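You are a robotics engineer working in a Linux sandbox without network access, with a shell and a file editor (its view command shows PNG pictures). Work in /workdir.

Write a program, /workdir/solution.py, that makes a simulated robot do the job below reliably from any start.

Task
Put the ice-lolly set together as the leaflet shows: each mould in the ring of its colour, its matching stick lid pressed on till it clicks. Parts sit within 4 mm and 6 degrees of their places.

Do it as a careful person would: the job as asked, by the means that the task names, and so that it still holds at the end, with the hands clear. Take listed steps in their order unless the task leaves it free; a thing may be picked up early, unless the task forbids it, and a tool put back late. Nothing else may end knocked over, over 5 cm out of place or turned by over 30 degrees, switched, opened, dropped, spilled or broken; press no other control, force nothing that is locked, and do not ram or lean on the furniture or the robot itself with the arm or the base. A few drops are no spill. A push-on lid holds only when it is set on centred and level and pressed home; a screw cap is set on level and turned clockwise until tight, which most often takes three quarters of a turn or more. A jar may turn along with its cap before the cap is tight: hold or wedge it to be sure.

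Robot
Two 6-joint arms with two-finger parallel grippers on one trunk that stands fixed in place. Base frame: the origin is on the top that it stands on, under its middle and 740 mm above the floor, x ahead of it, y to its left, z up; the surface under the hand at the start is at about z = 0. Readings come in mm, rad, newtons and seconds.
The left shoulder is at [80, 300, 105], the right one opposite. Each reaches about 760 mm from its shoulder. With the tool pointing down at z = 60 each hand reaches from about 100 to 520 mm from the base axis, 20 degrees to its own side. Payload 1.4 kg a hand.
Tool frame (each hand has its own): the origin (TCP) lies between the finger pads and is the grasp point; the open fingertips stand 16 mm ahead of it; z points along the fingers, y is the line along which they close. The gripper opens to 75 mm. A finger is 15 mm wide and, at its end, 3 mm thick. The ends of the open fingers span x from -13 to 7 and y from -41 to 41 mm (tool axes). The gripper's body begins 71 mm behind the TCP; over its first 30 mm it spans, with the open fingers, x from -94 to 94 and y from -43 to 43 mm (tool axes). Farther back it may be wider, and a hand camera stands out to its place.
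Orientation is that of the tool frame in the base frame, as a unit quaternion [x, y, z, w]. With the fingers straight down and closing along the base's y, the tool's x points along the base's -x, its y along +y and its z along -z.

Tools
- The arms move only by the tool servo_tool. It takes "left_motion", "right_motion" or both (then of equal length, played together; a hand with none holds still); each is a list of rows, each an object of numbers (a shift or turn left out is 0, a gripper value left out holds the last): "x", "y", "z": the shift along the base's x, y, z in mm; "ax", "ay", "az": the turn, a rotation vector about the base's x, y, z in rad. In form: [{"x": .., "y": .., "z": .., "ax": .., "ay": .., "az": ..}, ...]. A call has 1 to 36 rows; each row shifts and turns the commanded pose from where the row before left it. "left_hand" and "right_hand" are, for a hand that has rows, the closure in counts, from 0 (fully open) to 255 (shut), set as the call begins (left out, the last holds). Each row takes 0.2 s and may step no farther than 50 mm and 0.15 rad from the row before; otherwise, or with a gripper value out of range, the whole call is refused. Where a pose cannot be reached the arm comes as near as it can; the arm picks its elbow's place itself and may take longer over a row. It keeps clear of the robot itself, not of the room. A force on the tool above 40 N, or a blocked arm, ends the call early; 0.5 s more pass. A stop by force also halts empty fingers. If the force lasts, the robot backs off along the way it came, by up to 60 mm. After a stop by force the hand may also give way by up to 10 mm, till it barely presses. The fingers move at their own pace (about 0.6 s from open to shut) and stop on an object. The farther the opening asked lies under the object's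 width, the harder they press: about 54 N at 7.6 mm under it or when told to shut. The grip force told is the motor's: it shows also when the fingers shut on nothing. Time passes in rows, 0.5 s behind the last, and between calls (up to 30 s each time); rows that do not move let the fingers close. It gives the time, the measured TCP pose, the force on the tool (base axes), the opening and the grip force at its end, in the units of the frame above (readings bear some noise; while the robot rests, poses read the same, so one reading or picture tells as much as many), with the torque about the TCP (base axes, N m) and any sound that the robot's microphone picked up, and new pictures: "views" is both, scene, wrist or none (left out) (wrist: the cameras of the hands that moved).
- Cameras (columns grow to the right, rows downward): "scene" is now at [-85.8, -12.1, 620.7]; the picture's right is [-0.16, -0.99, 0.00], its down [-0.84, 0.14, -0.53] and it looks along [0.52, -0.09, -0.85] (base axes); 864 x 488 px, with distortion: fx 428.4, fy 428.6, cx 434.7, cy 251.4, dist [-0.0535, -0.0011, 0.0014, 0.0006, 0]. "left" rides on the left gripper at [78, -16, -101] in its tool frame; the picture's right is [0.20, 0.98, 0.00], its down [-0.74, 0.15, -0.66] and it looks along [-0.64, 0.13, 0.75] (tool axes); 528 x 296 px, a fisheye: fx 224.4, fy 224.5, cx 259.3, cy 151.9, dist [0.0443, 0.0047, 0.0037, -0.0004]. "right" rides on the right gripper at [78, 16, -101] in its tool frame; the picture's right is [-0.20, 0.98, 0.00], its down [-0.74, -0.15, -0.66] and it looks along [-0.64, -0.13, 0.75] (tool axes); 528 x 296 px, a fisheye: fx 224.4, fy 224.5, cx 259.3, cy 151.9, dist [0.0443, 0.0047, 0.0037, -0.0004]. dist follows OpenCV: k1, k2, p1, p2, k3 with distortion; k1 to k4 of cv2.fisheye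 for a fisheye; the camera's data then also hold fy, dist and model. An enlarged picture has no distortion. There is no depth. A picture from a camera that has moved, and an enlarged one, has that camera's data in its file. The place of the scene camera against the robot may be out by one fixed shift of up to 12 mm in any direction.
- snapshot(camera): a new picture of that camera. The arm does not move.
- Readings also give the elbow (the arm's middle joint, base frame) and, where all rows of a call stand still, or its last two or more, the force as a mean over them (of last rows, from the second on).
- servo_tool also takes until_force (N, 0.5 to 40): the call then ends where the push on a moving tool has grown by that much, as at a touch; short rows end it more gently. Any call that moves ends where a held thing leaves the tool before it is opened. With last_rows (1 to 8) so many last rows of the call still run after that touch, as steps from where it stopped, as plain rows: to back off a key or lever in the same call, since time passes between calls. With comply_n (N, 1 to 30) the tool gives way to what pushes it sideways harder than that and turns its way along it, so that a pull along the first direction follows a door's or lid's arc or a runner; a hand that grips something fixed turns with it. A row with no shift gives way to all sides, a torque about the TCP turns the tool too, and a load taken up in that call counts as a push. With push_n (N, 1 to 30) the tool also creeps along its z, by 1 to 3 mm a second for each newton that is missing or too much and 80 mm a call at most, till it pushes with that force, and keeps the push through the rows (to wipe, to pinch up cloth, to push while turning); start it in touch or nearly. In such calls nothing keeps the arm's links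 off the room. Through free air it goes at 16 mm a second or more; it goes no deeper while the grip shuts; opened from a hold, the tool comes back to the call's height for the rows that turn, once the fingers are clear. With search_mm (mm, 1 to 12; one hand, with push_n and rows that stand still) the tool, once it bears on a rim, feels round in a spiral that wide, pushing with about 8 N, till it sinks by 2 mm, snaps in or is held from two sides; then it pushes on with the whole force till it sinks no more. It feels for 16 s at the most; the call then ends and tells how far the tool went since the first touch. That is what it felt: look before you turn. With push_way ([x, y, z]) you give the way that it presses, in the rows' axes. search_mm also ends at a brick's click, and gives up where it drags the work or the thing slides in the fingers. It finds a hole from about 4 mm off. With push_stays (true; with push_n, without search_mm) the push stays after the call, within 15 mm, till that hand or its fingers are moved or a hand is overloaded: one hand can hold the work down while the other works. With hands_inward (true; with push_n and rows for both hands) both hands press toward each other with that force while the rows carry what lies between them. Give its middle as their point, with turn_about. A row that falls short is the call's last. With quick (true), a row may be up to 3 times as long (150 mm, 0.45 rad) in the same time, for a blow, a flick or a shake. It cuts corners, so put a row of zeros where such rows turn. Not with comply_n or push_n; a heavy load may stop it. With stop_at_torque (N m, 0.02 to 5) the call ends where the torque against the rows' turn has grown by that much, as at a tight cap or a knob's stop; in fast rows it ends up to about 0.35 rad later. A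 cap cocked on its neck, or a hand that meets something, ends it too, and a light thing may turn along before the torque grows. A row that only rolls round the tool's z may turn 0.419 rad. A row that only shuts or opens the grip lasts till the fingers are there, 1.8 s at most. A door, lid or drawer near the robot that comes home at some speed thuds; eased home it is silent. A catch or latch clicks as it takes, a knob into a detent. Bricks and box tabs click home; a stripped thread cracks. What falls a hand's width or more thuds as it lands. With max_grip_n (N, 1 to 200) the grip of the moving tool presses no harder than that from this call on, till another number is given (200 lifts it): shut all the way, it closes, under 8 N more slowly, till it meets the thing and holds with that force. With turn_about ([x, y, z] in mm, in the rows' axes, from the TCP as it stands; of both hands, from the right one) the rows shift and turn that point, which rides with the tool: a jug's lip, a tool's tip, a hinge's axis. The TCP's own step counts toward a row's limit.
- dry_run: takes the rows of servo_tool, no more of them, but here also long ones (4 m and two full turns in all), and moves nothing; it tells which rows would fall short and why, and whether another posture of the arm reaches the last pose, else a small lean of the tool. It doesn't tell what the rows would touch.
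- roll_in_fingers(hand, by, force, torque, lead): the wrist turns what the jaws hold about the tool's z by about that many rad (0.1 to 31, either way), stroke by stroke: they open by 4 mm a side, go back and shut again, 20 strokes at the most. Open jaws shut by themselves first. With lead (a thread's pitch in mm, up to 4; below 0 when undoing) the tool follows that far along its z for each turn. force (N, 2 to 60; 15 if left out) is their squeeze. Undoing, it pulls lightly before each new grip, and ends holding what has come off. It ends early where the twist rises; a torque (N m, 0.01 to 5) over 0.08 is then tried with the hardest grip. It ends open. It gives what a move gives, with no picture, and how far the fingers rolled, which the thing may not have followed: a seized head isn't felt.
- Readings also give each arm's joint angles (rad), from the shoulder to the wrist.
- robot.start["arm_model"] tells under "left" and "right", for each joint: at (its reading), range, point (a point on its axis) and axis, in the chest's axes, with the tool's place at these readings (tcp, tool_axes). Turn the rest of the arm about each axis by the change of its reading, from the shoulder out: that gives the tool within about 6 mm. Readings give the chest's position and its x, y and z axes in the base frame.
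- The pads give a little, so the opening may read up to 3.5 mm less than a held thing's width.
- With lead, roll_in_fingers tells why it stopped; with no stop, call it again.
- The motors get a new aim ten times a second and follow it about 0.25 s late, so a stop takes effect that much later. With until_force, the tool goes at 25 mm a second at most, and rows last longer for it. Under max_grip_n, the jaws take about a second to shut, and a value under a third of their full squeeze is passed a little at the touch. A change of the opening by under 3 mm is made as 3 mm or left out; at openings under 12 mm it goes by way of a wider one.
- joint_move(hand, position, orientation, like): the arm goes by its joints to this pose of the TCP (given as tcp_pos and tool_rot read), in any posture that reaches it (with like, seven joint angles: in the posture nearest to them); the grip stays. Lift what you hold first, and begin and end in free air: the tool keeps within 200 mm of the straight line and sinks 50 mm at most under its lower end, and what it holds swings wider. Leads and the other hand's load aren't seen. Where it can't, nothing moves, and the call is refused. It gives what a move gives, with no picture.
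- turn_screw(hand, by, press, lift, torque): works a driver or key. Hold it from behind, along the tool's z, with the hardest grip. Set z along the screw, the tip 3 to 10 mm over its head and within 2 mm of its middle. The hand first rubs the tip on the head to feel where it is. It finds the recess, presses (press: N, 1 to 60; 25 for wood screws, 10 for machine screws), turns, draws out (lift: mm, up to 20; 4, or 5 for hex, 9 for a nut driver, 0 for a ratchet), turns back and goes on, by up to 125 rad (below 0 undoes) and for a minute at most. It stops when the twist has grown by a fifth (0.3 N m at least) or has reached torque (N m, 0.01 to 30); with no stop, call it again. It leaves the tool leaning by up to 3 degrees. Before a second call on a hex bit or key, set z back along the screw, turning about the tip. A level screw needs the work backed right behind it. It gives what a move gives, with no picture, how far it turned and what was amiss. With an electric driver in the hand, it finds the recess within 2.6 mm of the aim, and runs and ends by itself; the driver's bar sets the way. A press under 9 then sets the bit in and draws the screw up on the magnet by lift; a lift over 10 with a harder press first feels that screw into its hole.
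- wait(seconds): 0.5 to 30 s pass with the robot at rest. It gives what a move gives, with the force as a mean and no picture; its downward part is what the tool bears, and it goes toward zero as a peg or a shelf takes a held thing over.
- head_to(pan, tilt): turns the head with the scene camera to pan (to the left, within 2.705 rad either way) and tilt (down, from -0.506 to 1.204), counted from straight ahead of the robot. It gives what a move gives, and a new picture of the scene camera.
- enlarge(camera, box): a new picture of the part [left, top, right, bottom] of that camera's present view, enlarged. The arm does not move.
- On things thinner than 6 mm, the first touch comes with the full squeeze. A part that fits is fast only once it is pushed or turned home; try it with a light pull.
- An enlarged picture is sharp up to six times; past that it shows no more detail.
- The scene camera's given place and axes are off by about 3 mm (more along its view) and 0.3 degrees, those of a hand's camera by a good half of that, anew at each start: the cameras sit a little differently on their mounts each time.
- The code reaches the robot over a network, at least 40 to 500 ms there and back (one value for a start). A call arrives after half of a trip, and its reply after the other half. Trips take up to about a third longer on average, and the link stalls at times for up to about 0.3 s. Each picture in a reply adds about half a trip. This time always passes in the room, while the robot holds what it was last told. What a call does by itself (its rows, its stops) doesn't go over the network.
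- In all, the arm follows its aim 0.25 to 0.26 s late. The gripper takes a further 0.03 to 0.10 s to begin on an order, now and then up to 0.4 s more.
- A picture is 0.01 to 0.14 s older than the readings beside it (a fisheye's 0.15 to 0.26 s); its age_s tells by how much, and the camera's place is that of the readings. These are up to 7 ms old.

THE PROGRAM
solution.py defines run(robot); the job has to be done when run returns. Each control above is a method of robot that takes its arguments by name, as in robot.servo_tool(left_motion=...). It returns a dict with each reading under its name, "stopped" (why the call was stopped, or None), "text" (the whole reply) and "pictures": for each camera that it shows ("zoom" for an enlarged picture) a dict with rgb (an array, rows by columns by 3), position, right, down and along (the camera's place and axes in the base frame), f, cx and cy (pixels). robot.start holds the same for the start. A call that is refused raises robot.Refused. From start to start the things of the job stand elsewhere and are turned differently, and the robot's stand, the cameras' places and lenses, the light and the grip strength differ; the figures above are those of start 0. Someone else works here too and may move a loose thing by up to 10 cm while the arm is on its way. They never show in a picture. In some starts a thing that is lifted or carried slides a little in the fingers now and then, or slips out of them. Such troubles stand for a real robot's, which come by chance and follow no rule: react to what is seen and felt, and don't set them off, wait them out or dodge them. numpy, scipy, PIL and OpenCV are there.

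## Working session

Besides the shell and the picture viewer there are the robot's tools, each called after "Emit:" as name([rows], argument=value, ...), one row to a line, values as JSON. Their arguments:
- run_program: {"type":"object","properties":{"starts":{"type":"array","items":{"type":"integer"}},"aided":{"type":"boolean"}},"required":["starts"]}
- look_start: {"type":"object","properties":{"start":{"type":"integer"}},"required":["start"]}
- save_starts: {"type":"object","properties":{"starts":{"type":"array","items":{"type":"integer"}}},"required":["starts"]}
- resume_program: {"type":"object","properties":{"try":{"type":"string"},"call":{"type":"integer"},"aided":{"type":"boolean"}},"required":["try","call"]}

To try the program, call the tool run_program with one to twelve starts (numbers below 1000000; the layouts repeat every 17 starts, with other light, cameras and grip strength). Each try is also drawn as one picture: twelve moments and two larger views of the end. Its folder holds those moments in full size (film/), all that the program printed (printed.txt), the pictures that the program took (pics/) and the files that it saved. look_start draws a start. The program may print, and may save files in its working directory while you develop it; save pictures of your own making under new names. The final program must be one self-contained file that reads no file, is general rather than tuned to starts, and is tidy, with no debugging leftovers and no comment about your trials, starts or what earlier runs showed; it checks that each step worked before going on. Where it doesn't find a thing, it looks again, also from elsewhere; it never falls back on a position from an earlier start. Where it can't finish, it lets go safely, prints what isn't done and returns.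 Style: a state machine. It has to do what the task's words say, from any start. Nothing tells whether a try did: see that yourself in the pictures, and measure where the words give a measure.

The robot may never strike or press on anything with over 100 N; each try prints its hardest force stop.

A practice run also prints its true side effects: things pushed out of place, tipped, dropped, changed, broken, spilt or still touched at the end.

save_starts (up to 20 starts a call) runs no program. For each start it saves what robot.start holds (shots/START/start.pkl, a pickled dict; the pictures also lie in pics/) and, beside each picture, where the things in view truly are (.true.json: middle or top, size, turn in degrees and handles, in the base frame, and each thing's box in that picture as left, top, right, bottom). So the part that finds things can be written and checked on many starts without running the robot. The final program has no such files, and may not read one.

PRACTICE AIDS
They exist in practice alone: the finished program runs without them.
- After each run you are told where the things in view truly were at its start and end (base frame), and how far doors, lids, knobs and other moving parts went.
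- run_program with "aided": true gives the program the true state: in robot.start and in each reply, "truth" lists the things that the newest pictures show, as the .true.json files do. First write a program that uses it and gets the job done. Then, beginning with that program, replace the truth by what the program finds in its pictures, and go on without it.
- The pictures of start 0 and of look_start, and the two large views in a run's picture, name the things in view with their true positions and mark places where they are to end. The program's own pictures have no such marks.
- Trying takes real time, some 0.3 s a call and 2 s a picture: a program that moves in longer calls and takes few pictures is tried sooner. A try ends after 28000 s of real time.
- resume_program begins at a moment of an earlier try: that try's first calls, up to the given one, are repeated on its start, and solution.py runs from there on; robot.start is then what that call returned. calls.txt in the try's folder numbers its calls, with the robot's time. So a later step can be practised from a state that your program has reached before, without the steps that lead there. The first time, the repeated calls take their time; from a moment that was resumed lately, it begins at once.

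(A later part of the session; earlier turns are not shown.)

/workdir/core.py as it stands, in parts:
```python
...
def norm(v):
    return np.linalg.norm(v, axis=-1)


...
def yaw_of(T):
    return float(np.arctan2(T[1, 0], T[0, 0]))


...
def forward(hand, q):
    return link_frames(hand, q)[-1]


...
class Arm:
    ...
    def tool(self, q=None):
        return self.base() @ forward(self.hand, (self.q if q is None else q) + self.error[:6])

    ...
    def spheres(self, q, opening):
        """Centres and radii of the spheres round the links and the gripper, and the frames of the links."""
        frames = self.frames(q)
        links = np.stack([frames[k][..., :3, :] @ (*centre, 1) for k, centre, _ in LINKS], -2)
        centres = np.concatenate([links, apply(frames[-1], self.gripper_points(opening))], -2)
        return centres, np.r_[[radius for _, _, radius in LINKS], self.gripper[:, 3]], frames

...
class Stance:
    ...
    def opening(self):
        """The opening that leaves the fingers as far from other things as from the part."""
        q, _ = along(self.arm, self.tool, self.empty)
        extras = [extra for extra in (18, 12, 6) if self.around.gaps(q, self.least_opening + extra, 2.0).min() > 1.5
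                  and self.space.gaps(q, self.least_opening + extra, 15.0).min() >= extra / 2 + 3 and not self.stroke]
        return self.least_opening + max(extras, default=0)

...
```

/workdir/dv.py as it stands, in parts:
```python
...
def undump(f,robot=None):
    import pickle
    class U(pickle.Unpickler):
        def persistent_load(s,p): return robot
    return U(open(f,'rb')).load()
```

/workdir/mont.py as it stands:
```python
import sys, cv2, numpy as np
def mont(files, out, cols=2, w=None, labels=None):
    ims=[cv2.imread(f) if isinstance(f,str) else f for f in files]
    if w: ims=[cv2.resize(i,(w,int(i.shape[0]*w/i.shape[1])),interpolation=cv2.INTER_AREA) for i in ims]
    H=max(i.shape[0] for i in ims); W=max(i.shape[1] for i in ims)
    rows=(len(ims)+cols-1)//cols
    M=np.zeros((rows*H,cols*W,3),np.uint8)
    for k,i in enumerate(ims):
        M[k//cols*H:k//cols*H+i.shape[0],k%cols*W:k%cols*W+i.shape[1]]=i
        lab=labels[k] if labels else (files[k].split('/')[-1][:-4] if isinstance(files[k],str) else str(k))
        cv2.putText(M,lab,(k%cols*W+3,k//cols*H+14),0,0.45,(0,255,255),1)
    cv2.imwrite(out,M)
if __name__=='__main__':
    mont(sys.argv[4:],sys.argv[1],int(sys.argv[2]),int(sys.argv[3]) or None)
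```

```bash
cd /workdir && awk '/call 460/,/call 545/' runs/038_start41/log.txt | grep -v "judge\|set_fingers\|settle" | cut -c1-200 | head -70; sed -n 287,350p src/p7_job.py
```

```text
> choose  call 460
  PLAN blue lid [ 173.  -117.8   18.3] t71 left w16 lean 45 r0.4 to SEAT ways at [-3.5 -0.  25.5] z [-0.42, -0.12, -0.9] [[23, 7, 49]] [[0, 0, 30]] [[0, 0, 66]] [[-22, 32, 39]] cpu 0.2
> reach blue lid call 460
   #462 t894.2 l sweep 36  off [ 3.5 -0.7 -5.7] 1.5d F [-0.8, 1.4, -0.5] gap 35.7
   #463 t896.0 l sweep 6  off [ 3.3 -0.7 -3.6] 1.4d F [0.1, 0.0, -0.3] gap 35.7
  fit142 learn left doubt 7 miss 1.2 marks +5 q [-0.9  0.8  1.   1.4  0.5 -1.2] err [-0.2  0.4 -0.   3.1 -0.5 -0.3] [14.2  0.3 -3.3]
  fit143 reach[0] blue lid at [ 180.1 -116.7   21.1] t71.0 moved [-0.2 -0.9  0.1] 0.1d n=177 share=0.79 | vs truth [-0.2 -0.7  1.5] t71
> approach blue lid call 465
   #466 t900.1 l approach 15 {'until_force': 12} off [ 1.5 -1.6 -5.1] 1.0d F [0.6, -0.5, -0.4] gap 35.7
> grasp blue lid call 469
   #471 t906.7 l grasp 8  off [-0.6 -1.   2.2] 0.4d F [-0.5, 1.3, -0.3] gap 14.7
   #drift [ 0.4  0.5 -0.6]
  fit144 measure_hold[0] blue lid at [ 181.3 -116.6   51.9] t71.5 moved [ 1.8  1.2 -1.3] 0.7d n=103 share=0.64 | vs truth [ 0.  -0.8  0.3] t70
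> carry blue lid call 472
   #473 t912.6 l sweep 25  off [-2.  -1.2 -2.8] 2.0d F [0.6, -0.5, 0.8] gap 14.5
   #drift [-0.7 -0.1 -0.2]
  fit145 measure_hold[0] blue lid at [283.2  13.3 160. ] t1.4 moved [-1.7  0.3 -0.4] 0.7d n=89 share=0.57 | vs truth [ 4.2 -1.5  1. ] t2
> seat_lid blue lid call 474
   #475 t914.3 l bring 4  off [-1.5 -1.9 -1.6] 1.8d F [0.1, 1.2, -0.8] gap 14.7
   #drift [-0.6 -0.2  0.6]
  fit146 measure_hold[0] blue lid at [288.6  13.6 158.2] t1.0 moved [0.2 0.  1. ] 0.7d n=168 share=0.59 | vs truth [ 3.7 -1.5  1.2] t1
  fit147 seat_lid blue mould at [291.2  10.7  98.3] t0.1 moved [ 3.9 -2.1  1.3] 0.1d n=94 share=0.46 | vs truth [ 3.2 -2.3  0.8] t0
   #479 t919.5 l bring 12  off [ 2.2 -1.3  2.2] 0.6d F [-0.4, 0.3, -1.4] gap 14.7
   #483 t924.3 l bring 7 {'until_force': 14} off [0.7 0.5 1.3] 0.4d F [-0.2, 0.1, 3.3] gap 14.7
  fit148 measure_hold[3] blue lid at [273.6  25.9  99.6] t11.8 moved [-18.4  14.8   0. ] 11.4d n=56 share=0.36 | vs truth [-15.5  11.2   1.7] t0
!! seat_lid Trouble('the blue lid has been pushed round in the fingers')
PRINT seat_lid: the blue lid has been pushed round in the fingers
> recover blue lid call 484
   #485 t928.4 l recover 16  off [-0.9  0.7  0.8] 0.2d F [-1.0, 0.9, -1.2] gap 14.7
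> check  call 485
   #486 t934.0 l sweep 25  off [ 2.7 -0.8 -4.6] 2.1d F [-0.1, 0.0, 0.8] gap 14.7
> choose  call 487
> audit blue lid call 487
> check  call 493
> choose  call 494
> carry blue lid call 494
   #495 t941.8 l sweep 26  off [ 0.4 -4.  -1.8] 1.3d F [0.2, 0.7, -0.7] gap 14.7
   #drift [-0.5 -0.   0.7]
  fit161 measure_hold[3] blue lid at [305.8  -2.3 159.2] t11.3 moved [ 18.6 -11.6  -2.7] 10.9d n=86 share=0.57 | vs truth [ 1.5 -1.8  0.3] t12
> carry blue lid call 496
   #497 t943.6 l sweep 5  off [ 1.1 -0.9 -5.8] 2.6d F [0.1, -1.2, 0.7] gap 14.7
   #drift [-0.2 -0.5  0.3]
  fit162 measure_hold[0] blue lid at [288.7  11.7 157.1] t3.2 moved [ 0.9 -1.7 -0.5] 0.9d n=89 share=0.56 | vs truth [ 3.6 -1.9  1.2] t4
> seat_lid blue lid call 498
   #499 t946.3 l bring 9  off [ 1.1 -0.7 -3.3] 1.9d F [-1.3, 0.9, -0.4] gap 14.7
  fit163 measure_hold[0] blue lid at [286.8  12.8 129.2] t0.6 moved [-0.2  0.5 -0.5] 0.4d n=120 share=0.48 | vs truth [ 2.8 -2.3  1.2] t0
  fit164 seat_lid blue mould at [290.4  11.4  98.3] t0.1 moved [ 3.1 -1.7  1.3] 0.1d n=105 share=0.52 | vs truth [ 2.4 -1.6  0.8] t0
   #504 t951.3 l bring 6  off [-0.7 -0.7  1.5] 0.6d F [1.7, -1.4, 0.5] gap 14.7
   #507 t955.2 l bring 7 {'until_force': 14} off [ 2.1 -0.9  0.8] 0.6d F [-0.6, -0.5, 1.9] gap 14.7
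  fit165 measure_hold[3] blue lid at [273.4  23.9 100.1] t12.7 moved [-19.3  13.7   1. ] 12.2d n=56 share=0.34 | vs truth [-16.   10.2   1.3] t1
!! seat_lid Trouble('the blue lid has been pushed round in the fingers')
PRINT seat_lid: the blue lid has been pushed round in the fingers
> recover blue lid call 508
   #509 t959.1 l recover 15  off [ 1.4 -1.5  0.9] 0.8d F [-0.6, 0.3, -0.8] gap 14.7
> check  call 509
   #510 t964.7 l sweep 25  off [ 3.5 -3.4 -5.7] 1.5d F [-0.2, -0.5, 1.0] gap 14.7
> choose  call 511
> audit blue lid call 511
> check  call 517
> choose  call 518
> carry blue lid call 518
   #519 t972.6 l sweep 27  off [ 0.9 -4.2 -1.1] 0.3d F [-0.4, -1.2, -0.4] gap 14.7
   #drift [-0.5 -0.3  0.2]
  fit178 measure_hold[0] blue lid at [304.2  -8.  156.9] t12.4 moved [ 15.8 -16.7  -5. ] 12.5d n=151 share=0.68 | vs truth [ 0.9 -2.3  0.1] t12
> carry blue lid call 520
   #521 t974.7 l sweep 6  off [-1.2 -0.6 -4.2] 2.5d F [0.3, -1.5, 1.0] gap 14.7
  fit179 measure_hold[0] blue lid at [286.   13.5 159. ] t2.2 moved [-0.1 -0.1 -0.2] 0.4d n=96 share=0.63 | vs truth [ 2.9 -1.2  1. ] t3
> seat_lid blue lid call 522
   #523 t976.4 l bring 4  off [-0.4 -2.  -4. ] 1.9d F [0.6, -0.8, 0.0] gap 14.7
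  fit180 measure_hold[0] blue lid at [289.1  13.3 157. ] t0.3 moved [ 0.2 -0.1  0.6] 0.1d n=162 share=0.58 | vs truth [ 3.1 -1.7  1. ] t0
                            for turn, reach, weight in ((0, 8, 1.15), (0, 21, 1), (0.3, 21, 1), (-0.3, 21, 1))])
        if T is not None:
            part.T, self.hold = T, inv(arm.tool()) @ T
        elif must:
            raise Trouble(f"the {part.name} cannot be made out in the hand")
        return view

    def bring(self, T, height, **options):
        """Moves the held part to that height over a pose. Tells if it touched something."""
        tool = self.arm.tool(self.arm.target)
        touched = self.arm.glide(carried(tool, tool @ self.hold, shifted(T, height * EZ), self.part.shape), **options)
        self.part.T = self.arm.tool() @ self.hold
        return touched

    def hover(self, T, height):
        self.bring(T, height)
        self.arm.settle()
        self.part.T = self.arm.tool() @ self.hold

    def lower(self, T, height, leeway, **options):
        """Lowers the held part to that height over a pose and makes sure that it has not landed on something."""
        self.bring(T, height, **options)
        short = self.part.T[:3, 3] - T[:3, 3] - height * EZ
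        if short[2] > leeway or norm(short[:2]) > 8:
            raise Trouble(f"the {self.part.name} did not go down into its place")

    # States

    def begin(self):
        """Raises the arms out of the scene camera's sight, sets that camera true and finds everything."""
        for arm in self.arms:
            raised = arm.q - (0, 0.35, 0, 0, 0, 0)
            arm.sweep([raised, np.r_[PARK[0], raised[1:]], PARK])
        picture = self.robot.head_to(**HEAD)["pictures"]["scene"]
        self.white = white_of(picture["rgb"])
        self.lens = self.scene_view(picture)
        view = self.mosaic()
        told = view.T
        view.T = levelling(view, list(filter(None, (find_rack(view, *rack) for rack in RACKS)))) @ view.T
        view.T = centring(view) @ view.T
        self.level = view.T @ inv(told)
        self.lens.T = self.level @ self.lens.T
        self.planner.eye = view.T[:3, 3]
        self.note(find_table(view))
        self.take_stock(view)
        return self.calibrate

    def calibrate(self):
        """Shows each hand's camera the things on its side of the table from several postures."""
        points = np.array([apply(T, shape.height.max() * EZ) for thing in self.things if thing.sure
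                           for colour, shape, T in thing.placed() if colour in COLOURS])
        for arm in self.arms:
            self.park(keep=arm)
            own = points[np.argsort(norm(points - ARM_BASE[arm.hand] - 300 * EX))[:6 if arm.hand == "left" else 12]]
            while not arm.calibrated():
                margin = 30 + arm.doubt
                q, seen = self.planner.space(arm).lookouts(own, margin)
                novelty = np.min([norm((q - old) * (1.5, 1.5, 1.5, 1, 1, 0.6)) for old in arm.postures or [PARK]], 0)
                arm.postures.append(q[np.argmax(np.minimum(seen.sum(1), 5) * np.minimum(novelty, 1.5 if arm.postures else 0.1))])
                self.go(arm, arm.postures[-1], margin)
                miss = arm.learn(arm.look(), self.things, arm.doubt)
                if miss is not None:
                    arm.doubt = np.clip(max(1.5 * miss, 0.6 * arm.doubt), 7, 32)
        return self.check
```

```bash
cd /workdir && python3 mont.py /tmp/m.png 3 520 runs/038_start41/fit146.jpg runs/038_start41/fit148.jpg runs/038_start41/fit165.jpg runs/038_start44/film/05_417s.png runs/038_start44/fit056.jpg runs/038_start44/fit057.jpg; awk '/call 349/,/call 445/' runs/038_start56/log.txt | grep "measure_hold\|!!\|bring.*until\|seat_lid " | cut -c1-200; awk '/call 431/,/call 480/' runs/038_start46/log.txt | grep "measure_hold\|!!\|bring.*until\|seat_lid " | cut -c1-200
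```

```text
  fit95 measure_hold[0] orange lid at [ 518.7 -215.2   48.4] t71.6 moved [-1.1 -0.7  2.7] 0.9d n=145 share=0.67 | vs truth [ 1.2 -0.4  0.8] t71
  fit96 measure_hold[0] orange lid at [ 367.7 -244.3  159.5] t1.2 moved [ 0.2 -0.1  0.5] 0.1d n=110 share=0.64 | vs truth [ 0.5 -0.5 -1.5] t1
> seat_lid orange lid call 362
  fit97 measure_hold[0] orange lid at [ 368.1 -241.6  156.5] t0.3 moved [ 0.1  0.1 -0.1] 0.1d n=126 share=0.70 | vs truth [ 0.1  0.4 -1.5] t0
  fit98 seat_lid orange mould at [ 368.1 -241.4   95.1] t0.1 moved [ 0.1 -0.2 -1.9] 0.1d n=101 share=0.88 | vs truth [ 0.1  0.6 -2.4] t0
   #369 t611.4 r bring 7 {'until_force': 14} off [1.1 1.5 1.5] 0.9d F [0.4, -1.5, 2.1] gap 14.7
  fit99 measure_hold[3] orange lid at [ 352.3 -257.5   83.6] t60.3 moved [-17.3 -17.6 -13.1] 59.5d n=74 share=0.30 | vs truth [-13.  -12.4 -11.3] t1
!! seat_lid Trouble('the orange lid has been pushed round in the fingers')
  fit114 measure_hold[2] orange lid at [ 369.6 -242.5  182.6] t31.8 moved [ 0.2 -2.  18.2] 31.3d n=44 share=0.29 | vs truth [-4.7 19.5 29.8] t60
  fit115 measure_hold[0] orange lid at [ 371.  -236.7  159.8] t6.1 moved [ 5.1  7.8 -4.1] 7.1d n=51 share=0.27 | vs truth [ -8.8 -17.9  11.9] t33
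  fit116 measure_hold[0] orange lid at [ 365.8 -245.3  158. ] t13.7 moved [ 0.8 -3.3 -4.7] 12.6d n=61 share=0.32 | vs truth [-3.8 17.5  9.2] t40
  fit117 measure_hold[0] orange lid at [ 368.4 -240.9  160.3] t1.1 moved [ 2.4  3.2 -2.2] 2.6d n=87 share=0.44 | vs truth [-8.4 -9.8  3.3] t27
> seat_lid orange lid call 407
  fit118 measure_hold[3] orange lid at [ 377.8 -232.3  126.4] t6.5 moved [10.3  9.5 -2.3] 6.7d n=88 share=0.32 | vs truth [1.2 0.6 0.4] t29
  fit119 seat_lid orange mould at [ 369.5 -240.8   95.9] t0.1 moved [ 1.4  1.  -1.1] 0.1d n=137 share=0.76 | vs truth [ 1.4  1.2 -1.6] t0
   #416 t674.3 r bring 7 {'until_force': 14} off [ 9.5  6.5 10.4] 3.6d F [0.4, 3.6, 12.1] gap 14.5
!! seat_lid Trouble('the orange lid did not go down into its place')
  fit134 measure_hold[0] orange lid at [ 169.5 -591.4   50.7] t74.5 moved [-2.6  5.4  0.8] 3.8d n=80 share=0.51 | vs truth [-1.6  6.9  3.6] t82
  fit135 measure_hold[0] orange lid at [ 165.9 -585.9   54.8] t72.9 moved [-4.4  8.1  2.6] 5.3d n=64 share=0.34 | vs truth [-6.3 15.7  5.4] t79
  fit136 measure_hold[0] orange lid at [ 170.7 -592.4   54.3] t71.4 moved [-1.   1.7  0.1] 0.2d n=56 share=0.34 | vs truth [-9.1 17.7  4.8] t76
  fit142 measure_hold[0] orange mould at [ 359.  -249.1   95.5] t19.7 moved [ 2.  -0.1 -5.3] 12.5d n=69 share=0.25 | vs truth [ 2.1  3.1 -0.5] t17
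   #481 t749.8 r bring 3 {'until_force': 7} off [0.7 1.7 1.6] 0.4d F [0.8, 0.8, -0.1] gap 41.2
  fit149 measure_hold[0] orange lid at [ 184.8 -622.    51.9] t72.0 moved [ 0.7 -1.7 -0.4] 1.2d n=118 share=0.75 | vs truth [-0.6  0.3  2.4] t71
  fit150 measure_hold[0] orange lid at [ 367.9 -245.3  160.7] t1.2 moved [-0.1  0.9  0.1] 0.3d n=99 share=0.66 | vs truth [ 1.8  1.6 -1.3] t2
> seat_lid orange lid call 508
  fit151 measure_hold[0] orange lid at [ 367.8 -243.1  156.4] t0.8 moved [-0.2 -0.6 -0.2] 0.5d n=175 share=0.66 | vs truth [ 1.7  1.9 -0.6] t1
  fit152 seat_lid orange mould at [ 370.5 -241.4   96.4] t0.1 moved [ 2.   0.9 -0.6] 0.1d n=95 share=0.92 | vs truth [ 1.5  2.5 -1.1] t1
   #516 t801.8 r bring 7 {'until_force': 14} off [ 2.  -0.1  1.6] 0.4d F [0.4, 0.4, 0.0] gap 14.5
  fit153 measure_hold[0] orange lid at [ 368.5 -243.6   99.1] t4.3 moved [-4.1 -2.2  1.1] 4.0d n=129 share=0.49 | vs truth [-2.1 -2.2  0.1] t1
  fit159 measure_hold[0] red lid at [ 540.2 -658.7   56.6] t113.2 moved [0.1 0.5 0.7] 0.4d n=56 share=0.34 | vs truth [0.3 1.4 4.7] t112
  fit160 measure_hold[0] red lid at [ 184.3 -430.2   50.3] t71.0 moved [-0.7 -1.  -0.3] 0.9d n=62 share=0.34 | vs truth [ 0.8  0.5 -0.3] t71
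  fit166 measure_hold[0] red lid at [ 176.7 -431.2   49.9] t70.4 moved [-0.3  0.3 -0.7] 0.4d n=119 share=0.74 | vs truth [0.4 0.4 1.2] t70
  fit167 measure_hold[0] red lid at [ 430.6 -248.8  161.3] t1.9 moved [ 0.1 -0.4 -0.3] 0.7d n=97 share=0.63 | vs truth [ 1.4  0.3 -0.7] t1
> seat_lid red lid call 574
  fit168 measure_hold[0] red lid at [ 429.8 -248.9  157.5] t0.6 moved [-0.4 -0.2  0.2] 0.4d n=174 share=0.65 | vs truth [ 0.8  1.2 -0.5] t1
  fit169 seat_lid red mould at [ 433.5 -247.5   95.5] t0.0 moved [ 2.9  2.  -1.5] 0.0d n=85 share=0.72 | vs truth [ 2.5  1.6 -2. ] t0
   #583 t909.5 r bring 7 {'until_force': 14} off [0.9 0.6 1.3] 0.3d F [1.0, -0.1, 3.5] gap 14.5
  fit170 measure_hold[0] red lid at [ 437.2 -246.5   96.6] t1.2 moved [ 2.7  0.4 -0.2] 1.3d n=67 share=0.42 | vs truth [ 3.   0.5 -1.4] t1
  fit176 measure_hold[0] purple lid at [ 407.5 -655.6   40.6] t111.4 moved [0.8 0.6 0.7] 1.1d n=117 share=0.64 | vs truth [0.4 0.2 1.5] t112
  fit177 measure_hold[0] purple lid at [ 350.2 -488.4   58.8] t72.1 moved [-0.1  0.3  0.1] 0.3d n=127 share=0.77 | vs truth [ 1.9  0.1 -0.6] t73
  fit182 measure_hold[0] purple lid at [ 354.  -490.3   60.2] t70.1 moved [ 0.6 -0.8 -1.4] 0.8d n=126 share=0.82 | vs truth [-0.7  0.   1.5] t70
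  fit183 measure_hold[0] purple lid at [ 315.4 -143.4  163.2] t1.0 moved [ 0.2  0.2 -0.9] 0.2d n=110 share=0.60 | vs truth [ 1.2 -0.3 -0.8] t1
> seat_lid purple lid call 633
  fit184 measure_hold[0] purple lid at [ 314.3 -143.4  158. ] t1.8 moved [ 0.5 -0.4  1. ] 1.6d n=96 share=0.61 | vs truth [ 1.6  0.5 -1. ] t0
  fit185 seat_lid purple mould at [ 316.2 -143.    95.6] t0.1 moved [ 2.2  0.3 -1.4] 0.1d n=96 share=0.75 | vs truth [ 2.1  0.1 -1.9] t0
   #641 t1006.5 r bring 7 {'until_force': 14} off [ 1.7 -1.   1.4] 1.0d F [-1.0, 0.6, 4.7] gap 14.7
  fit186 measure_hold[0] purple lid at [ 321.9 -145.8   97.2] t5.6 moved [ 3.8 -1.7  0.2] 6.4d n=82 share=0.34 | vs truth [ 4.4 -1.3 -0.7] t1
  fit191 measure_hold[0] blue lid at [ 501.8 -406.4  133.3] t1.4 moved [ 0.6 -1.1  0.6] 0.9d n=120 share=0.77 | vs truth [ 0.9 -0.5 -0.7] t1
  fit192 measure_hold[0] blue lid at [ 382.  -149.5  167.4] t0.9 moved [-0.4 -0.1  0.2] 0.1d n=117 share=0.72 | vs truth [ 1.1  0.6 -0.6] t1
> seat_lid blue lid call 663
  fit193 measure_hold[0] blue lid at [ 376.9 -151.2  157.3] t0.1 moved [-0.2  0.3  0.8] 0.3d n=188 share=0.72 | vs truth [ 1.9  0.7 -0.7] t0
  fit194 seat_lid blue mould at [ 380.2 -149.7   95.9] t0.1 moved [ 2.6  1.  -1.1] 0.1d n=94 share=0.52 | vs truth [ 2.2  0.4 -1.6] t0
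   #668 t1054.9 r bring 7 {'until_force': 14} off [3.5 0.5 2.6] 0.9d F [-2.7, -1.1, 3.1] gap 14.5
  fit195 measure_hold[0] blue lid at [ 384.2 -149.3   97.5] t1.5 moved [ 0.1 -0.3 -1. ] 0.7d n=120 share=0.46 | vs truth [ 1.3 -0.2 -1.5] t1
  fit200 measure_hold[0] green lid at [ 426.2 -487.6  133.2] t1.3 moved [-0.2 -0.8  1.3] 0.1d n=128 share=0.83 | vs truth [ 1.4 -0.8  0.2] t1
  fit201 measure_hold[0] green lid at [ 445.2 -158.7  165.7] t0.7 moved [-1.2  0.5 -1.3] 0.0d n=116 share=0.69 | vs truth [ 1.3  0.3 -1.3] t1
> seat_lid green lid call 690
  fit202 measure_hold[0] green lid at [ 442.3 -158.4  156.5] t0.2 moved [ 0.6 -0.3  0.6] 0.2d n=200 share=0.75 | vs truth [ 1.3  0.6 -0.5] t0
  fit203 seat_lid green mould at [ 444.9 -156.2   96. ] t0.2 moved [ 3.6  1.9 -1. ] 0.2d n=83 share=0.56 | vs truth [ 2.8  1.9 -1.5] t0
   #696 t1102.2 r bring 7 {'until_force': 14} off [1.8 0.2 1.4] 0.9d F [-0.9, -2.0, 4.6] gap 14.5
  fit204 measure_hold[0] green lid at [ 446.6 -156.2   97.6] t2.6 moved [-0.4 -0.2  0.1] 1.9d n=145 share=0.52 | vs truth [ 1.8  0.1 -1.4] t0
  fit150 measure_hold[0] red lid at [ 267.  -402.2   60. ] t112.0 moved [ 0.6 -0.8 -0.8] 0.7d n=120 share=0.70 | vs truth [ 1.3 -1.3  0. ] t112
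  fit151 measure_hold[0] red lid at [390.7 -17.  162.6] t0.4 moved [ 1.  -0.6  0.6] 0.7d n=102 share=0.56 | vs truth [ 2.7  0.1 -0.4] t1
> seat_lid red lid call 443
  fit152 measure_hold[0] red lid at [392.  -14.2 155.6] t0.3 moved [0.  0.7 0. ] 0.2d n=102 share=0.58 | vs truth [ 2.   0.9 -0.4] t1
  fit153 seat_lid red mould at [393.7 -15.7  96.4] t0.1 moved [ 1.6 -0.5 -0.6] 0.1d n=118 share=0.89 | vs truth [ 1.7  1.3 -1.1] t0
   #453 t964.8 r bring 7 {'until_force': 14} off [ 0.  -1.6  2.1] 0.3d F [0.5, 1.2, 0.9] gap 14.6
  fit154 measure_hold[0] red lid at [376.8 -15.3  92.1] t27.7 moved [-17.    2.2  -6.5] 27.9d n=33 share=0.28 | vs truth [-11.3   5.   -6. ] t1
!! seat_lid Trouble('the red lid has been pushed round in the fingers')
  fit167 measure_hold[1] red lid at [402.7  -7.3 169.3] t24.4 moved [8.8 9.5 2.5] 24.5d n=100 share=0.60 | vs truth [-1.7 -3.5  3. ] t29
  fit168 measure_hold[0] red lid at [391.5 -16.8 162.2] t3.0 moved [ 2.7  0.2 -0.7] 2.2d n=92 share=0.52 | vs truth [-1.9  0.   0.2] t6
> seat_lid red lid call 468
  fit169 measure_hold[0] red lid at [394.9 -14.7 129.8] t1.8 moved [3.2 1.3 0.3] 1.4d n=67 share=0.42 | vs truth [ 1.6  1.3 -0.2] t3
  fit170 seat_lid red mould at [393.5 -14.7  95.7] t0.2 moved [ 1.3  0.6 -1.3] 0.2d n=85 share=0.35 | vs truth [ 1.5  1.4 -1.8] t0
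   #474 t999.2 r bring 7 {'until_force': 14} off [0.8 1.8 2.3] 0.5d F [0.4, -1.3, 0.4] gap 14.6
  fit171 measure_hold[0] red lid at [394.4 -12.8  98.1] t0.7 moved [0. 0. 0.] 0.0d n=0 share=0.00 REJECTED | vs truth [ 1.4  1.3 -0.9] t1
```

View /tmp/m.png

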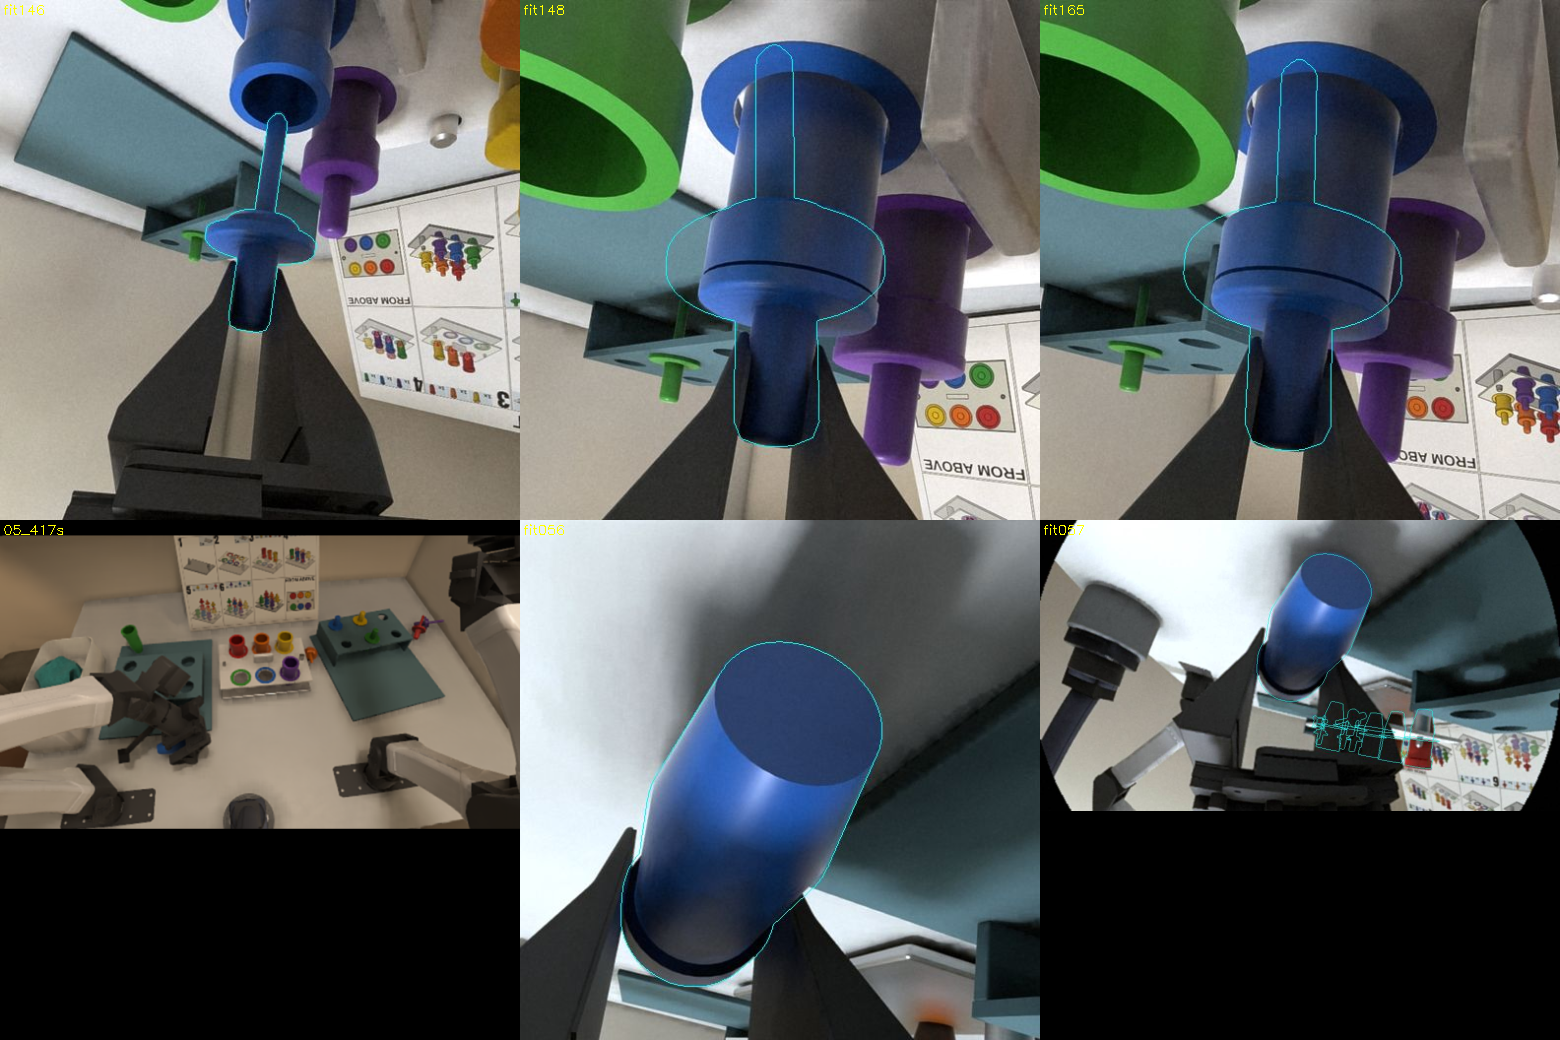

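```bash
cd /workdir && grep -l "pushed round\|did not click" runs/0[23]*/log.txt | while read f; do echo "$f $(grep -c '^!!.*pushed round' $f) $(grep -c '^!!.*did not click' $f)"; done; for f in runs/03[5-8]*/log.txt; do grep -B1 "^!!.*pushed round" $f | grep fit | sed "s|^|${f:5:11}|" | cut -c1-170; done
```

```text
runs/036_start40/log.txt 0 1
runs/038_start41/log.txt 3 0
runs/038_start46/log.txt 1 0
runs/038_start56/log.txt 1 0
038_start41  fit148 measure_hold[3] blue lid at [273.6  25.9  99.6] t11.8 moved [-18.4  14.8   0. ] 11.4d n=56 share=0.36 | vs truth [-15.5  11.2   1.7] t0
038_start41  fit165 measure_hold[3] blue lid at [273.4  23.9 100.1] t12.7 moved [-19.3  13.7   1. ] 12.2d n=56 share=0.34 | vs truth [-16.   10.2   1.3] t1
038_start41  fit182 measure_hold[3] blue lid at [274.8  25.8 100. ] t12.0 moved [-18.2  15.6   0.7] 11.6d n=57 share=0.34 | vs truth [-15.5  12.2   1.1] t0
038_start46  fit154 measure_hold[0] red lid at [376.8 -15.3  92.1] t27.7 moved [-17.    2.2  -6.5] 27.9d n=33 share=0.28 | vs truth [-11.3   5.   -6. ] t1
038_start56  fit99 measure_hold[3] orange lid at [ 352.3 -257.5   83.6] t60.3 moved [-17.3 -17.6 -13.1] 59.5d n=74 share=0.30 | vs truth [-13.  -12.4 -11.3] t1
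```

```bash
cd /workdir && python3 - <<'P'
import sys,json; sys.path.insert(0,'/workdir')
from core import *
from dv import undump
np.set_printoptions(precision=2,suppress=True,linewidth=200)
j=undump('/workdir/runs/038_start44/trouble_190.pkl',None)
L=[json.loads(l) for l in open('/workdir/runs/038_start44/track.txt')]
logs=[l for l in open('/workdir/runs/038_start44/log.txt') if l.startswith('   #') and not l.startswith('   #drift')]
arm=j.arm
for t,l in zip(L,logs):
    n=int(l.split()[0][1:])
    if 187<=n<=193:
        q=np.array(t[5]); T=arm.tool(q)
        c,r,fr=arm.spheres(q[None],56.)
        print(n,t[1],'cmd',np.array(t[4]),'q',q,'tcp',T[:3,3],'z',T[:3,2],'y',T[:3,1],'lowest',(c[0,:,2]-r).min().round(1),'F',t[6],t[7])
print('put',j.put.tool[:3,3],j.put.tool[:3,:3],j.put.empty,j.put.opening())
print([w[:3,3] for w in j.way_back])
for t in j.things:
    if 'rack' in t.kind: print(t.kind,t.T[:3,3],np.degrees(yaw_of(t.T)))
P
grep -n "18[89]\|19[0-2]" runs/038_start44/calls.txt | head
```

```text
187 settle cmd [-0.81 -0.43  2.55  0.49  0.46  0.59] q [-0.81 -0.42  2.55  0.5   0.45  0.57] tcp [187.32 104.39  41.16] z [-0.02 -0.59 -0.81] y [ 0.99  0.1  -0.1 ] lowest 21.8 F [1.6, 0.4, -0.6] [0.05, 0.0, 0.06]
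188 lay_down cmd [-0.73 -0.43  2.62  0.49  0.47  0.67] q [-0.72 -0.43  2.62  0.5   0.47  0.66] tcp [189.79 126.85  23.12] z [-0.02 -0.57 -0.82] y [ 0.99  0.11 -0.1 ] lowest 3.6 F [-1.5, 2.0, 2.4] [0.06, -0.15, 0.02]
189 set_fingers cmd [-0.72 -0.43  2.62  0.5   0.47  0.66] q [-0.72 -0.44  2.62  0.52  0.5   0.65] tcp [183.24 126.92  24.48] z [-0.05 -0.58 -0.82] y [ 0.99  0.1  -0.13] lowest 4.1 F [-1.2, 1.9, 7.2] [0.04, -0.09, 0.04]
190 release cmd [-0.9  -0.34  2.49  0.46  0.4   0.49] q [-0.84 -0.38  2.56  0.54  0.35  0.52] tcp [181.76 121.82  23.69] z [-0.01 -0.48 -0.88] y [ 0.98  0.17 -0.11] lowest 3.7 F [-2.3, 4.3, 14.8] [0.18, -0.4, 0.17]
191 set_fingers cmd [-0.84 -0.38  2.56  0.54  0.35  0.52] q [-0.84 -0.38  2.56  0.56  0.39  0.51] tcp [174.2  122.48  23.72] z [-0.05 -0.48 -0.87] y [ 0.97  0.16 -0.15] lowest 2.5 F [-6.4, 5.4, 18.0] [0.23, -0.58, 0.22]
192 recover cmd [-0.9  -0.34  2.49  0.46  0.4   0.49] q [-0.86 -0.37  2.54  0.57  0.36  0.48] tcp [174.21 120.19  25.87] z [-0.04 -0.47 -0.88] y [ 0.97  0.18 -0.15] lowest 4.8 F [-2.5, 2.9, 15.4] [0.22, -0.51, 0.13]
193 sweep cmd [ 0.  -0.7  1.9 -0.6 -0.   0. ] q [-0.   -0.7   1.91 -0.58  0.01  0.02] tcp [309.39 298.9  611.66] z [ 0.62 -0.    0.79] y [ 0.02  1.   -0.01] lowest 159.7 F [-0.7, 0.0, 0.4] [0.01, -0.01, 0.02]
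put [188.22 129.68  23.51] [[-0.14  0.99 -0.03]
 [ 0.8   0.09 -0.59]
 [-0.58 -0.1  -0.8 ]] [array([ -2.64, -59.94,   0.  ]), array([ -1.98, -45.12,  20.12])] 56.0
[array([187.15,  66.91,  23.12]), array([187.8 ,  81.73,  43.24])]
mould rack [379.63 208.84  -0.  ] -1.2681304779906029
lid rack [ 375.85 -400.3    -0.  ] 8.426628494459827
76:76 189.4 s servo_tool
188:188 411.2 s servo_tool
189:189 412.9 s servo_tool
190:190 414.9 s servo_tool
191:191 416.7 s servo_tool
192:192 418.2 s servo_tool
```

```bash
cd /workdir && n=$(grep -n "^!!.*did not click" runs/036_start40/log.txt | cut -d: -f1); sed -n "$((n-24)),$((n+22))p" runs/036_start40/log.txt | grep -v settle | cut -c1-260
```

```text
  fit154 measure_hold[0] green lid at [249.8  34.4 163.9] t3.1 moved [ 1.   2.9 -0.9] 2.2d n=104 share=0.64 | vs truth [ 8.2  6.7 -4.1] t2
> seat_lid green lid call 532
   #533 t1188.5 r bring 4  off [-2.4  2.1 -0.4] 0.8d F [1.0, -0.3, 0.8] gap 13.2
  fit155 measure_hold[0] green lid at [251.9  30.6 157.4] t0.3 moved [-0.6 -1.   0.2] 0.3d n=178 share=0.62 | vs truth [ 7.9  6.7 -4.6] t4
  fit156 seat_lid green mould at [254.2  31.2  97.7] t0.1 moved [2.8 0.2 0.7] 0.1d n=83 share=0.61 | vs truth [2.2 0.2 0.2] t0
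  MOVED green lolly mould [252.0, 31.0, 55.0] -> [249.0, 29.0, 61.0] t 21 call 538
   #538 t1196.1 r bring 12  off [0.1 2.6 1.7] 1.2d F [0.5, 0.2, 0.6] gap 14.6
  MOVED green lolly mould [249.0, 29.0, 61.0] -> [254.0, 32.0, 55.0] t 0 call 539
   #542 t1201.9 r bring 7 {'until_force': 14} off [ 0.3 -0.   0.5] 0.2d F [-0.9, -1.5, 0.7] gap 14.6
> press green lid call 542
   #543 t1203.3 r push 3  off [3.9 5.4 5.2] 2.2d F [-0.6, -0.6, 12.4] gap 14.6 T [-0.14, 0.09, -0.04] [([253.0, 31.0, 55.0], 2), ([238.0, 5.0, 103.0], 39)]
   #544 t1204.7 r push 3  off [5.9 8.6 9.6] 3.6d F [-1.3, -2.7, 16.6] gap 14.6 T [-0.15, 0.11, 0.03] [([251.0, 29.0, 55.0], 7), ([235.0, 0.0, 102.0], 40)]
  MOVED white rack plate [329.0, 44.0, 67.0] -> [329.0, 42.0, 73.0] t 12 call 545
   #545 t1206.1 r push 3  off [3.2 4.4 4.1] 1.7d F [0.0, -0.4, 4.8] gap 14.6 T [0.02, 0.06, 0.05] [([252.0, 29.0, 55.0], 29), ([228.0, -11.0, 93.0], 44)]
   #546 t1207.4 r push 3  off [7.1 9.5 5.8] 3.4d F [0.0, 0.8, 9.6] gap 14.6 T [0.0, -0.01, 0.02] [([252.0, 30.0, 54.0], 33), ([227.0, -13.0, 90.0], 45)]
   #547 t1208.8 r push 3  off [10.9 15.3  8. ] 5.2d F [0.0, 0.7, 14.1] gap 14.6 T [-0.03, 0.03, 0.01] [([252.0, 30.0, 53.0], 35), ([226.0, -15.0, 88.0], 45)]
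  MOVED white rack plate [328.0, 41.0, 74.0] -> [330.0, 46.0, 67.0] t 0 call 548
   #548 t1210.8 r push 6  off [-1.3 -0.7 -2.9] 1.2d F [0.1, 0.4, 0.1] gap 14.6 T [0.02, 0.04, -0.01] [([253.0, 30.0, 56.0], 16), ([238.0, 6.0, 100.0], 40)]
!! press Trouble('the green lid did not click')
PRINT press: the green lid did not click
> recover green lid call 548
   #549 t1214.6 r recover 15  off [2.3 0.5 0.1] 0.4d F [0.2, -0.6, -0.5] gap 14.6
> check  call 549
   #550 t1221.2 r sweep 29  off [ 2.6  3.7 -1.8] 0.8d F [-0.7, 0.2, -0.2] gap 14.6
> choose  call 551
> carry green lid call 551
   #552 t1228.6 r sweep 30  off [2.6 2.4 0.1] 1.2d F [-1.1, -1.5, -1.2] gap 14.6
   #drift [0.5 0.6 0.2]
  fit157 measure_hold[3] green lid at [245.9  15.9 175.4] t34.2 moved [ -9.9 -17.8  12.1] 34.7d n=149 share=0.79 | vs truth [ 3.1  1.8 -0.3] t38
> carry green lid call 553
   #554 t1232.4 r sweep 12  off [-1.3  1.  -1.5] 1.0d F [1.2, 1.3, 0.5] gap 14.6
  fit158 measure_hold[0] green lid at [251.3  32.1 161. ] t0.6 moved [-0.   0.  -0.6] 0.1d n=133 share=0.80 | vs truth [2.3 2.1 1. ] t5
> seat_lid green lid call 555
   #556 t1235.6 r bring 9  off [-0.5 -0.2 -1.8] 1.1d F [0.8, 1.2, 0.9] gap 14.6
   #drift [0.7 1.3 0.8]
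  fit159 measure_hold[0] green lid at [252.4  33.4 130.4] t0.7 moved [0.6 1.5 1.1] 0.4d n=199 share=0.73 | vs truth [2.5 3.5 1.4] t4
  fit160 seat_lid green mould at [249.4  23.6 101.3] t0.1 moved [-2.  -7.4  4.3] 0.1d n=49 share=0.29 | vs truth [-3.5 -6.4  2.8] t15
   #561 t1242.0 r bring 7  off [-1.4  0.6  2.5] 0.6d F [1.1, -0.1, -0.9] gap 14.6
```

```bash
cd /workdir && awk '/call 431/,/call 436/' runs/038_start44/log.txt | head -0; for s in 44:434 48:486; do awk "/seat_lid .* call ${s#*:}/,/^!!/" runs/038_start${s%:*}/log.txt | cut -c1-220; done; python3 - <<'P'
import glob,re,collections
c=collections.Counter()
for f in glob.glob('/workdir/runs/03[3-8]*/log.txt'):
    for l in open(f):
        if l.startswith('!!'):
            l=re.sub(r'(yellow|orange|red|purple|blue|green|left|right) ','',l); l=re.sub(r'[\d.]+','N',l)
            if '038_start42' not in f: c[l.strip()[:150]]+=1
for k,v in c.most_common(): print(v,k)
print(len(glob.glob('/workdir/runs/03[3-8]*/log.txt')))
P
```

```text
> seat_lid purple lid call 434
   #435 t922.8 r bring 4  off [ 0.3  0.2 -4.1] 2.3d F [0.2, -0.7, 0.0] gap 14.9
   #436 t924.0 r settle 2  off [ 0.4  0.3 -1.8] 0.5d F [-0.5, 0.0, -0.6] gap 14.9
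   #437 t925.0 r settle 2  off [0.2 1.1 0.7] 0.3d F [0.5, -0.2, -0.4] gap 14.9
   #drift [ 0.8  0.  -0.4]
  fit132 measure_hold[0] purple lid at [ 335.9 -139.9  157.2] t0.3 moved [ 0.7 -0.6 -0.4] 0.1d n=121 share=0.72 | vs truth [ 1.9 -0.9 -0.8] t1
  fit133 seat_lid purple mould at [ 331.  -144.3   96.7] t0.1 moved [-4.1 -4.1 -0.3] 0.1d n=43 share=0.52 | vs truth [-4.1 -5.2 -0.8] t0
   #439 t928.7 r bring 12  off [ 1.4 -0.7  1.6] 0.3d F [0.2, 1.3, -1.6] gap 14.9
   #440 t929.8 r settle 2  off [-1.2  0.7 -0.5] 0.4d F [2.0, -0.1, 1.0] gap 14.9
   #441 t930.9 r settle 2  off [ 0.1 -0.4  0.6] 0.3d F [0.7, -0.2, -1.5] gap 14.9
   #442 t933.0 r bring 7 {'until_force': 14} off [-1.   1.5  5. ] 1.7d F [-0.3, -0.4, 3.5] gap 14.9
!! seat_lid Trouble('the purple lid did not go down into its place')
> seat_lid blue lid call 486
   #487 t1040.7 l bring 3  off [-1.1  1.5 -1.8] 1.3d F [0.0, -0.6, 0.0] gap 14.5
   #488 t1041.9 l settle 2  off [ 0.4  1.5 -0.9] 0.4d F [0.3, -0.1, 0.3] gap 14.5
   #489 t1043.0 l settle 2  off [-0.4 -0.5 -0.7] 0.2d F [-0.3, -0.2, 0.3] gap 14.5
   #drift [ 1.2 -0.1 -0.3]
  fit156 measure_hold[0] blue lid at [226.  -56.2 157.2] t0.5 moved [ 1.1 -0.5  0.9] 0.4d n=114 share=0.66 | vs truth [ 1.  -0.1  3.2] t1
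  fit157 seat_lid blue mould at [226.9 -60.1  99.4] t0.2 moved [ 1.5 -4.8  2.4] 0.2d n=101 share=0.67 | vs truth [ 2.7 -5.1  1.9] t0
   #491 t1046.8 l bring 12  off [ 0.3 -0.9 -0.9] 0.2d F [-0.1, -0.2, 1.2] gap 14.5
   #492 t1049.0 l bring 7 {'until_force': 14} off [ 0.9 -3.5  7. ] 1.6d F [-0.9, 0.5, 1.9] gap 14.5
!! seat_lid Trouble('the blue lid did not go down into its place')
18 !! seat_lid Trouble('the lid did not go down into its place')
8 !! carry Trouble('the arm was stopped: stopped in row N (hand): the held thing the tool; the commanded pose is now the measuone')
5 !! approach Trouble('the hand met something on its way to the lid')
5 !! seat_lid Trouble('the lid has been pushed round in the fingers')
3 !! approach Trouble('the arm was stopped: out of reach')
3 !! grasp Trouble('the arm was stopped: stopped in row N (hand): the held thing the tool; the commanded pose is now the measuone')
3 !! seat_plate Trouble('the plate did not go down into its place')
3 !! seat_mould Trouble('the mould did not go down into its place')
3 !! choose Trouble('no way to take the lid')
1 !! release Trouble('the arm was stopped: stopped in row N (hand): the force on the tool passed its limit at N N (the readings are from after the stop)
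1 !! recover Trouble('the arm was stopped: stopped in row N (hand): the force on the tool passed its limit at N N (the readings are from after the stop)
1 !! press Trouble('the lid did not click')
1 !! carry Trouble('the arm was stopped: out of reach')
1 !! seat_mould Trouble('the arm was stopped: stopped in row N (hand): the held thing the tool; the commanded pose is now the measuone')
1 !! seat_lid Trouble('the hand is caught on something')
1 !! reach Trouble('the lid is not where it was')
1 !! calibrate Trouble('the arm could not be calibrated')
31
```

```bash
cd /workdir && cat > t_press.py <<'P'
import sys,json,glob; sys.path.insert(0,'/workdir')
from core import *
np.set_printoptions(precision=1,suppress=True,linewidth=200)
rows=[]
for d in sorted(glob.glob('/workdir/runs/03[3-9]*')+glob.glob('/workdir/runs/04*')):
    try: L=[json.loads(l) for l in open(d+'/track.txt')]
    except FileNotFoundError: continue
    logs=[l for l in open(d+'/log.txt') if l.startswith('   #') and not l.startswith('   #drift')]
    start=None
    for t,l in zip(L,logs):
        if t[1]=='push':
            if start is None: start=forward(t[0],np.array(t[3])); k=0
            k+=1
            dd=forward(t[0],np.array(t[5]))[:3,3]-start[:3,3]
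            rows.append((norm(dd),norm(dd[:2]),dd[2],k,'snap' in l or 'click' in l,d[14:],l.split()[0]))
        else: start=None
print(len(rows))
no=[r for r in rows if not r[4]]
print(np.percentile([r[0] for r in no],[50,90,99]))
for r in sorted(no,reverse=True)[:14]: print(np.round(r[:3],1),r[3:])
P
python3 t_press.py
```

```text
499
[ 2.1  3.5 14.3]
[ 31.   24.8 -18.6] (5, False, '036_start40', '#547')
[ 28.2  22.9 -16.4] (4, False, '036_start40', '#546')
[ 24.4  20.4 -13.3] (3, False, '036_start40', '#545')
[ 16.3   9.4 -13.3] (4, False, '033_start16', '#499')
[10.3  6.8 -7.8] (3, False, '033_start16', '#498')
[ 8.9  8.2 -3.5] (2, False, '036_start40', '#544')
[ 7.2  2.9 -6.6] (3, False, '033_start15', '#434')
[ 6.9  5.8 -3.7] (3, False, '036_start39', '#702')
[ 6.3  3.8 -5. ] (2, False, '033_start16', '#497')
[ 6.2  2.5 -5.7] (2, False, '033_start10', '#306')
[ 6.2  4.5 -4.2] (1, False, '036_start35', '#370')
[ 5.7  3.6 -4.5] (2, False, '036_start30', '#527')
[ 5.7  3.1 -4.8] (2, False, '036_start30', '#422')
[ 5.2  4.1 -3.3] (2, False, '033_start15', '#433')
```

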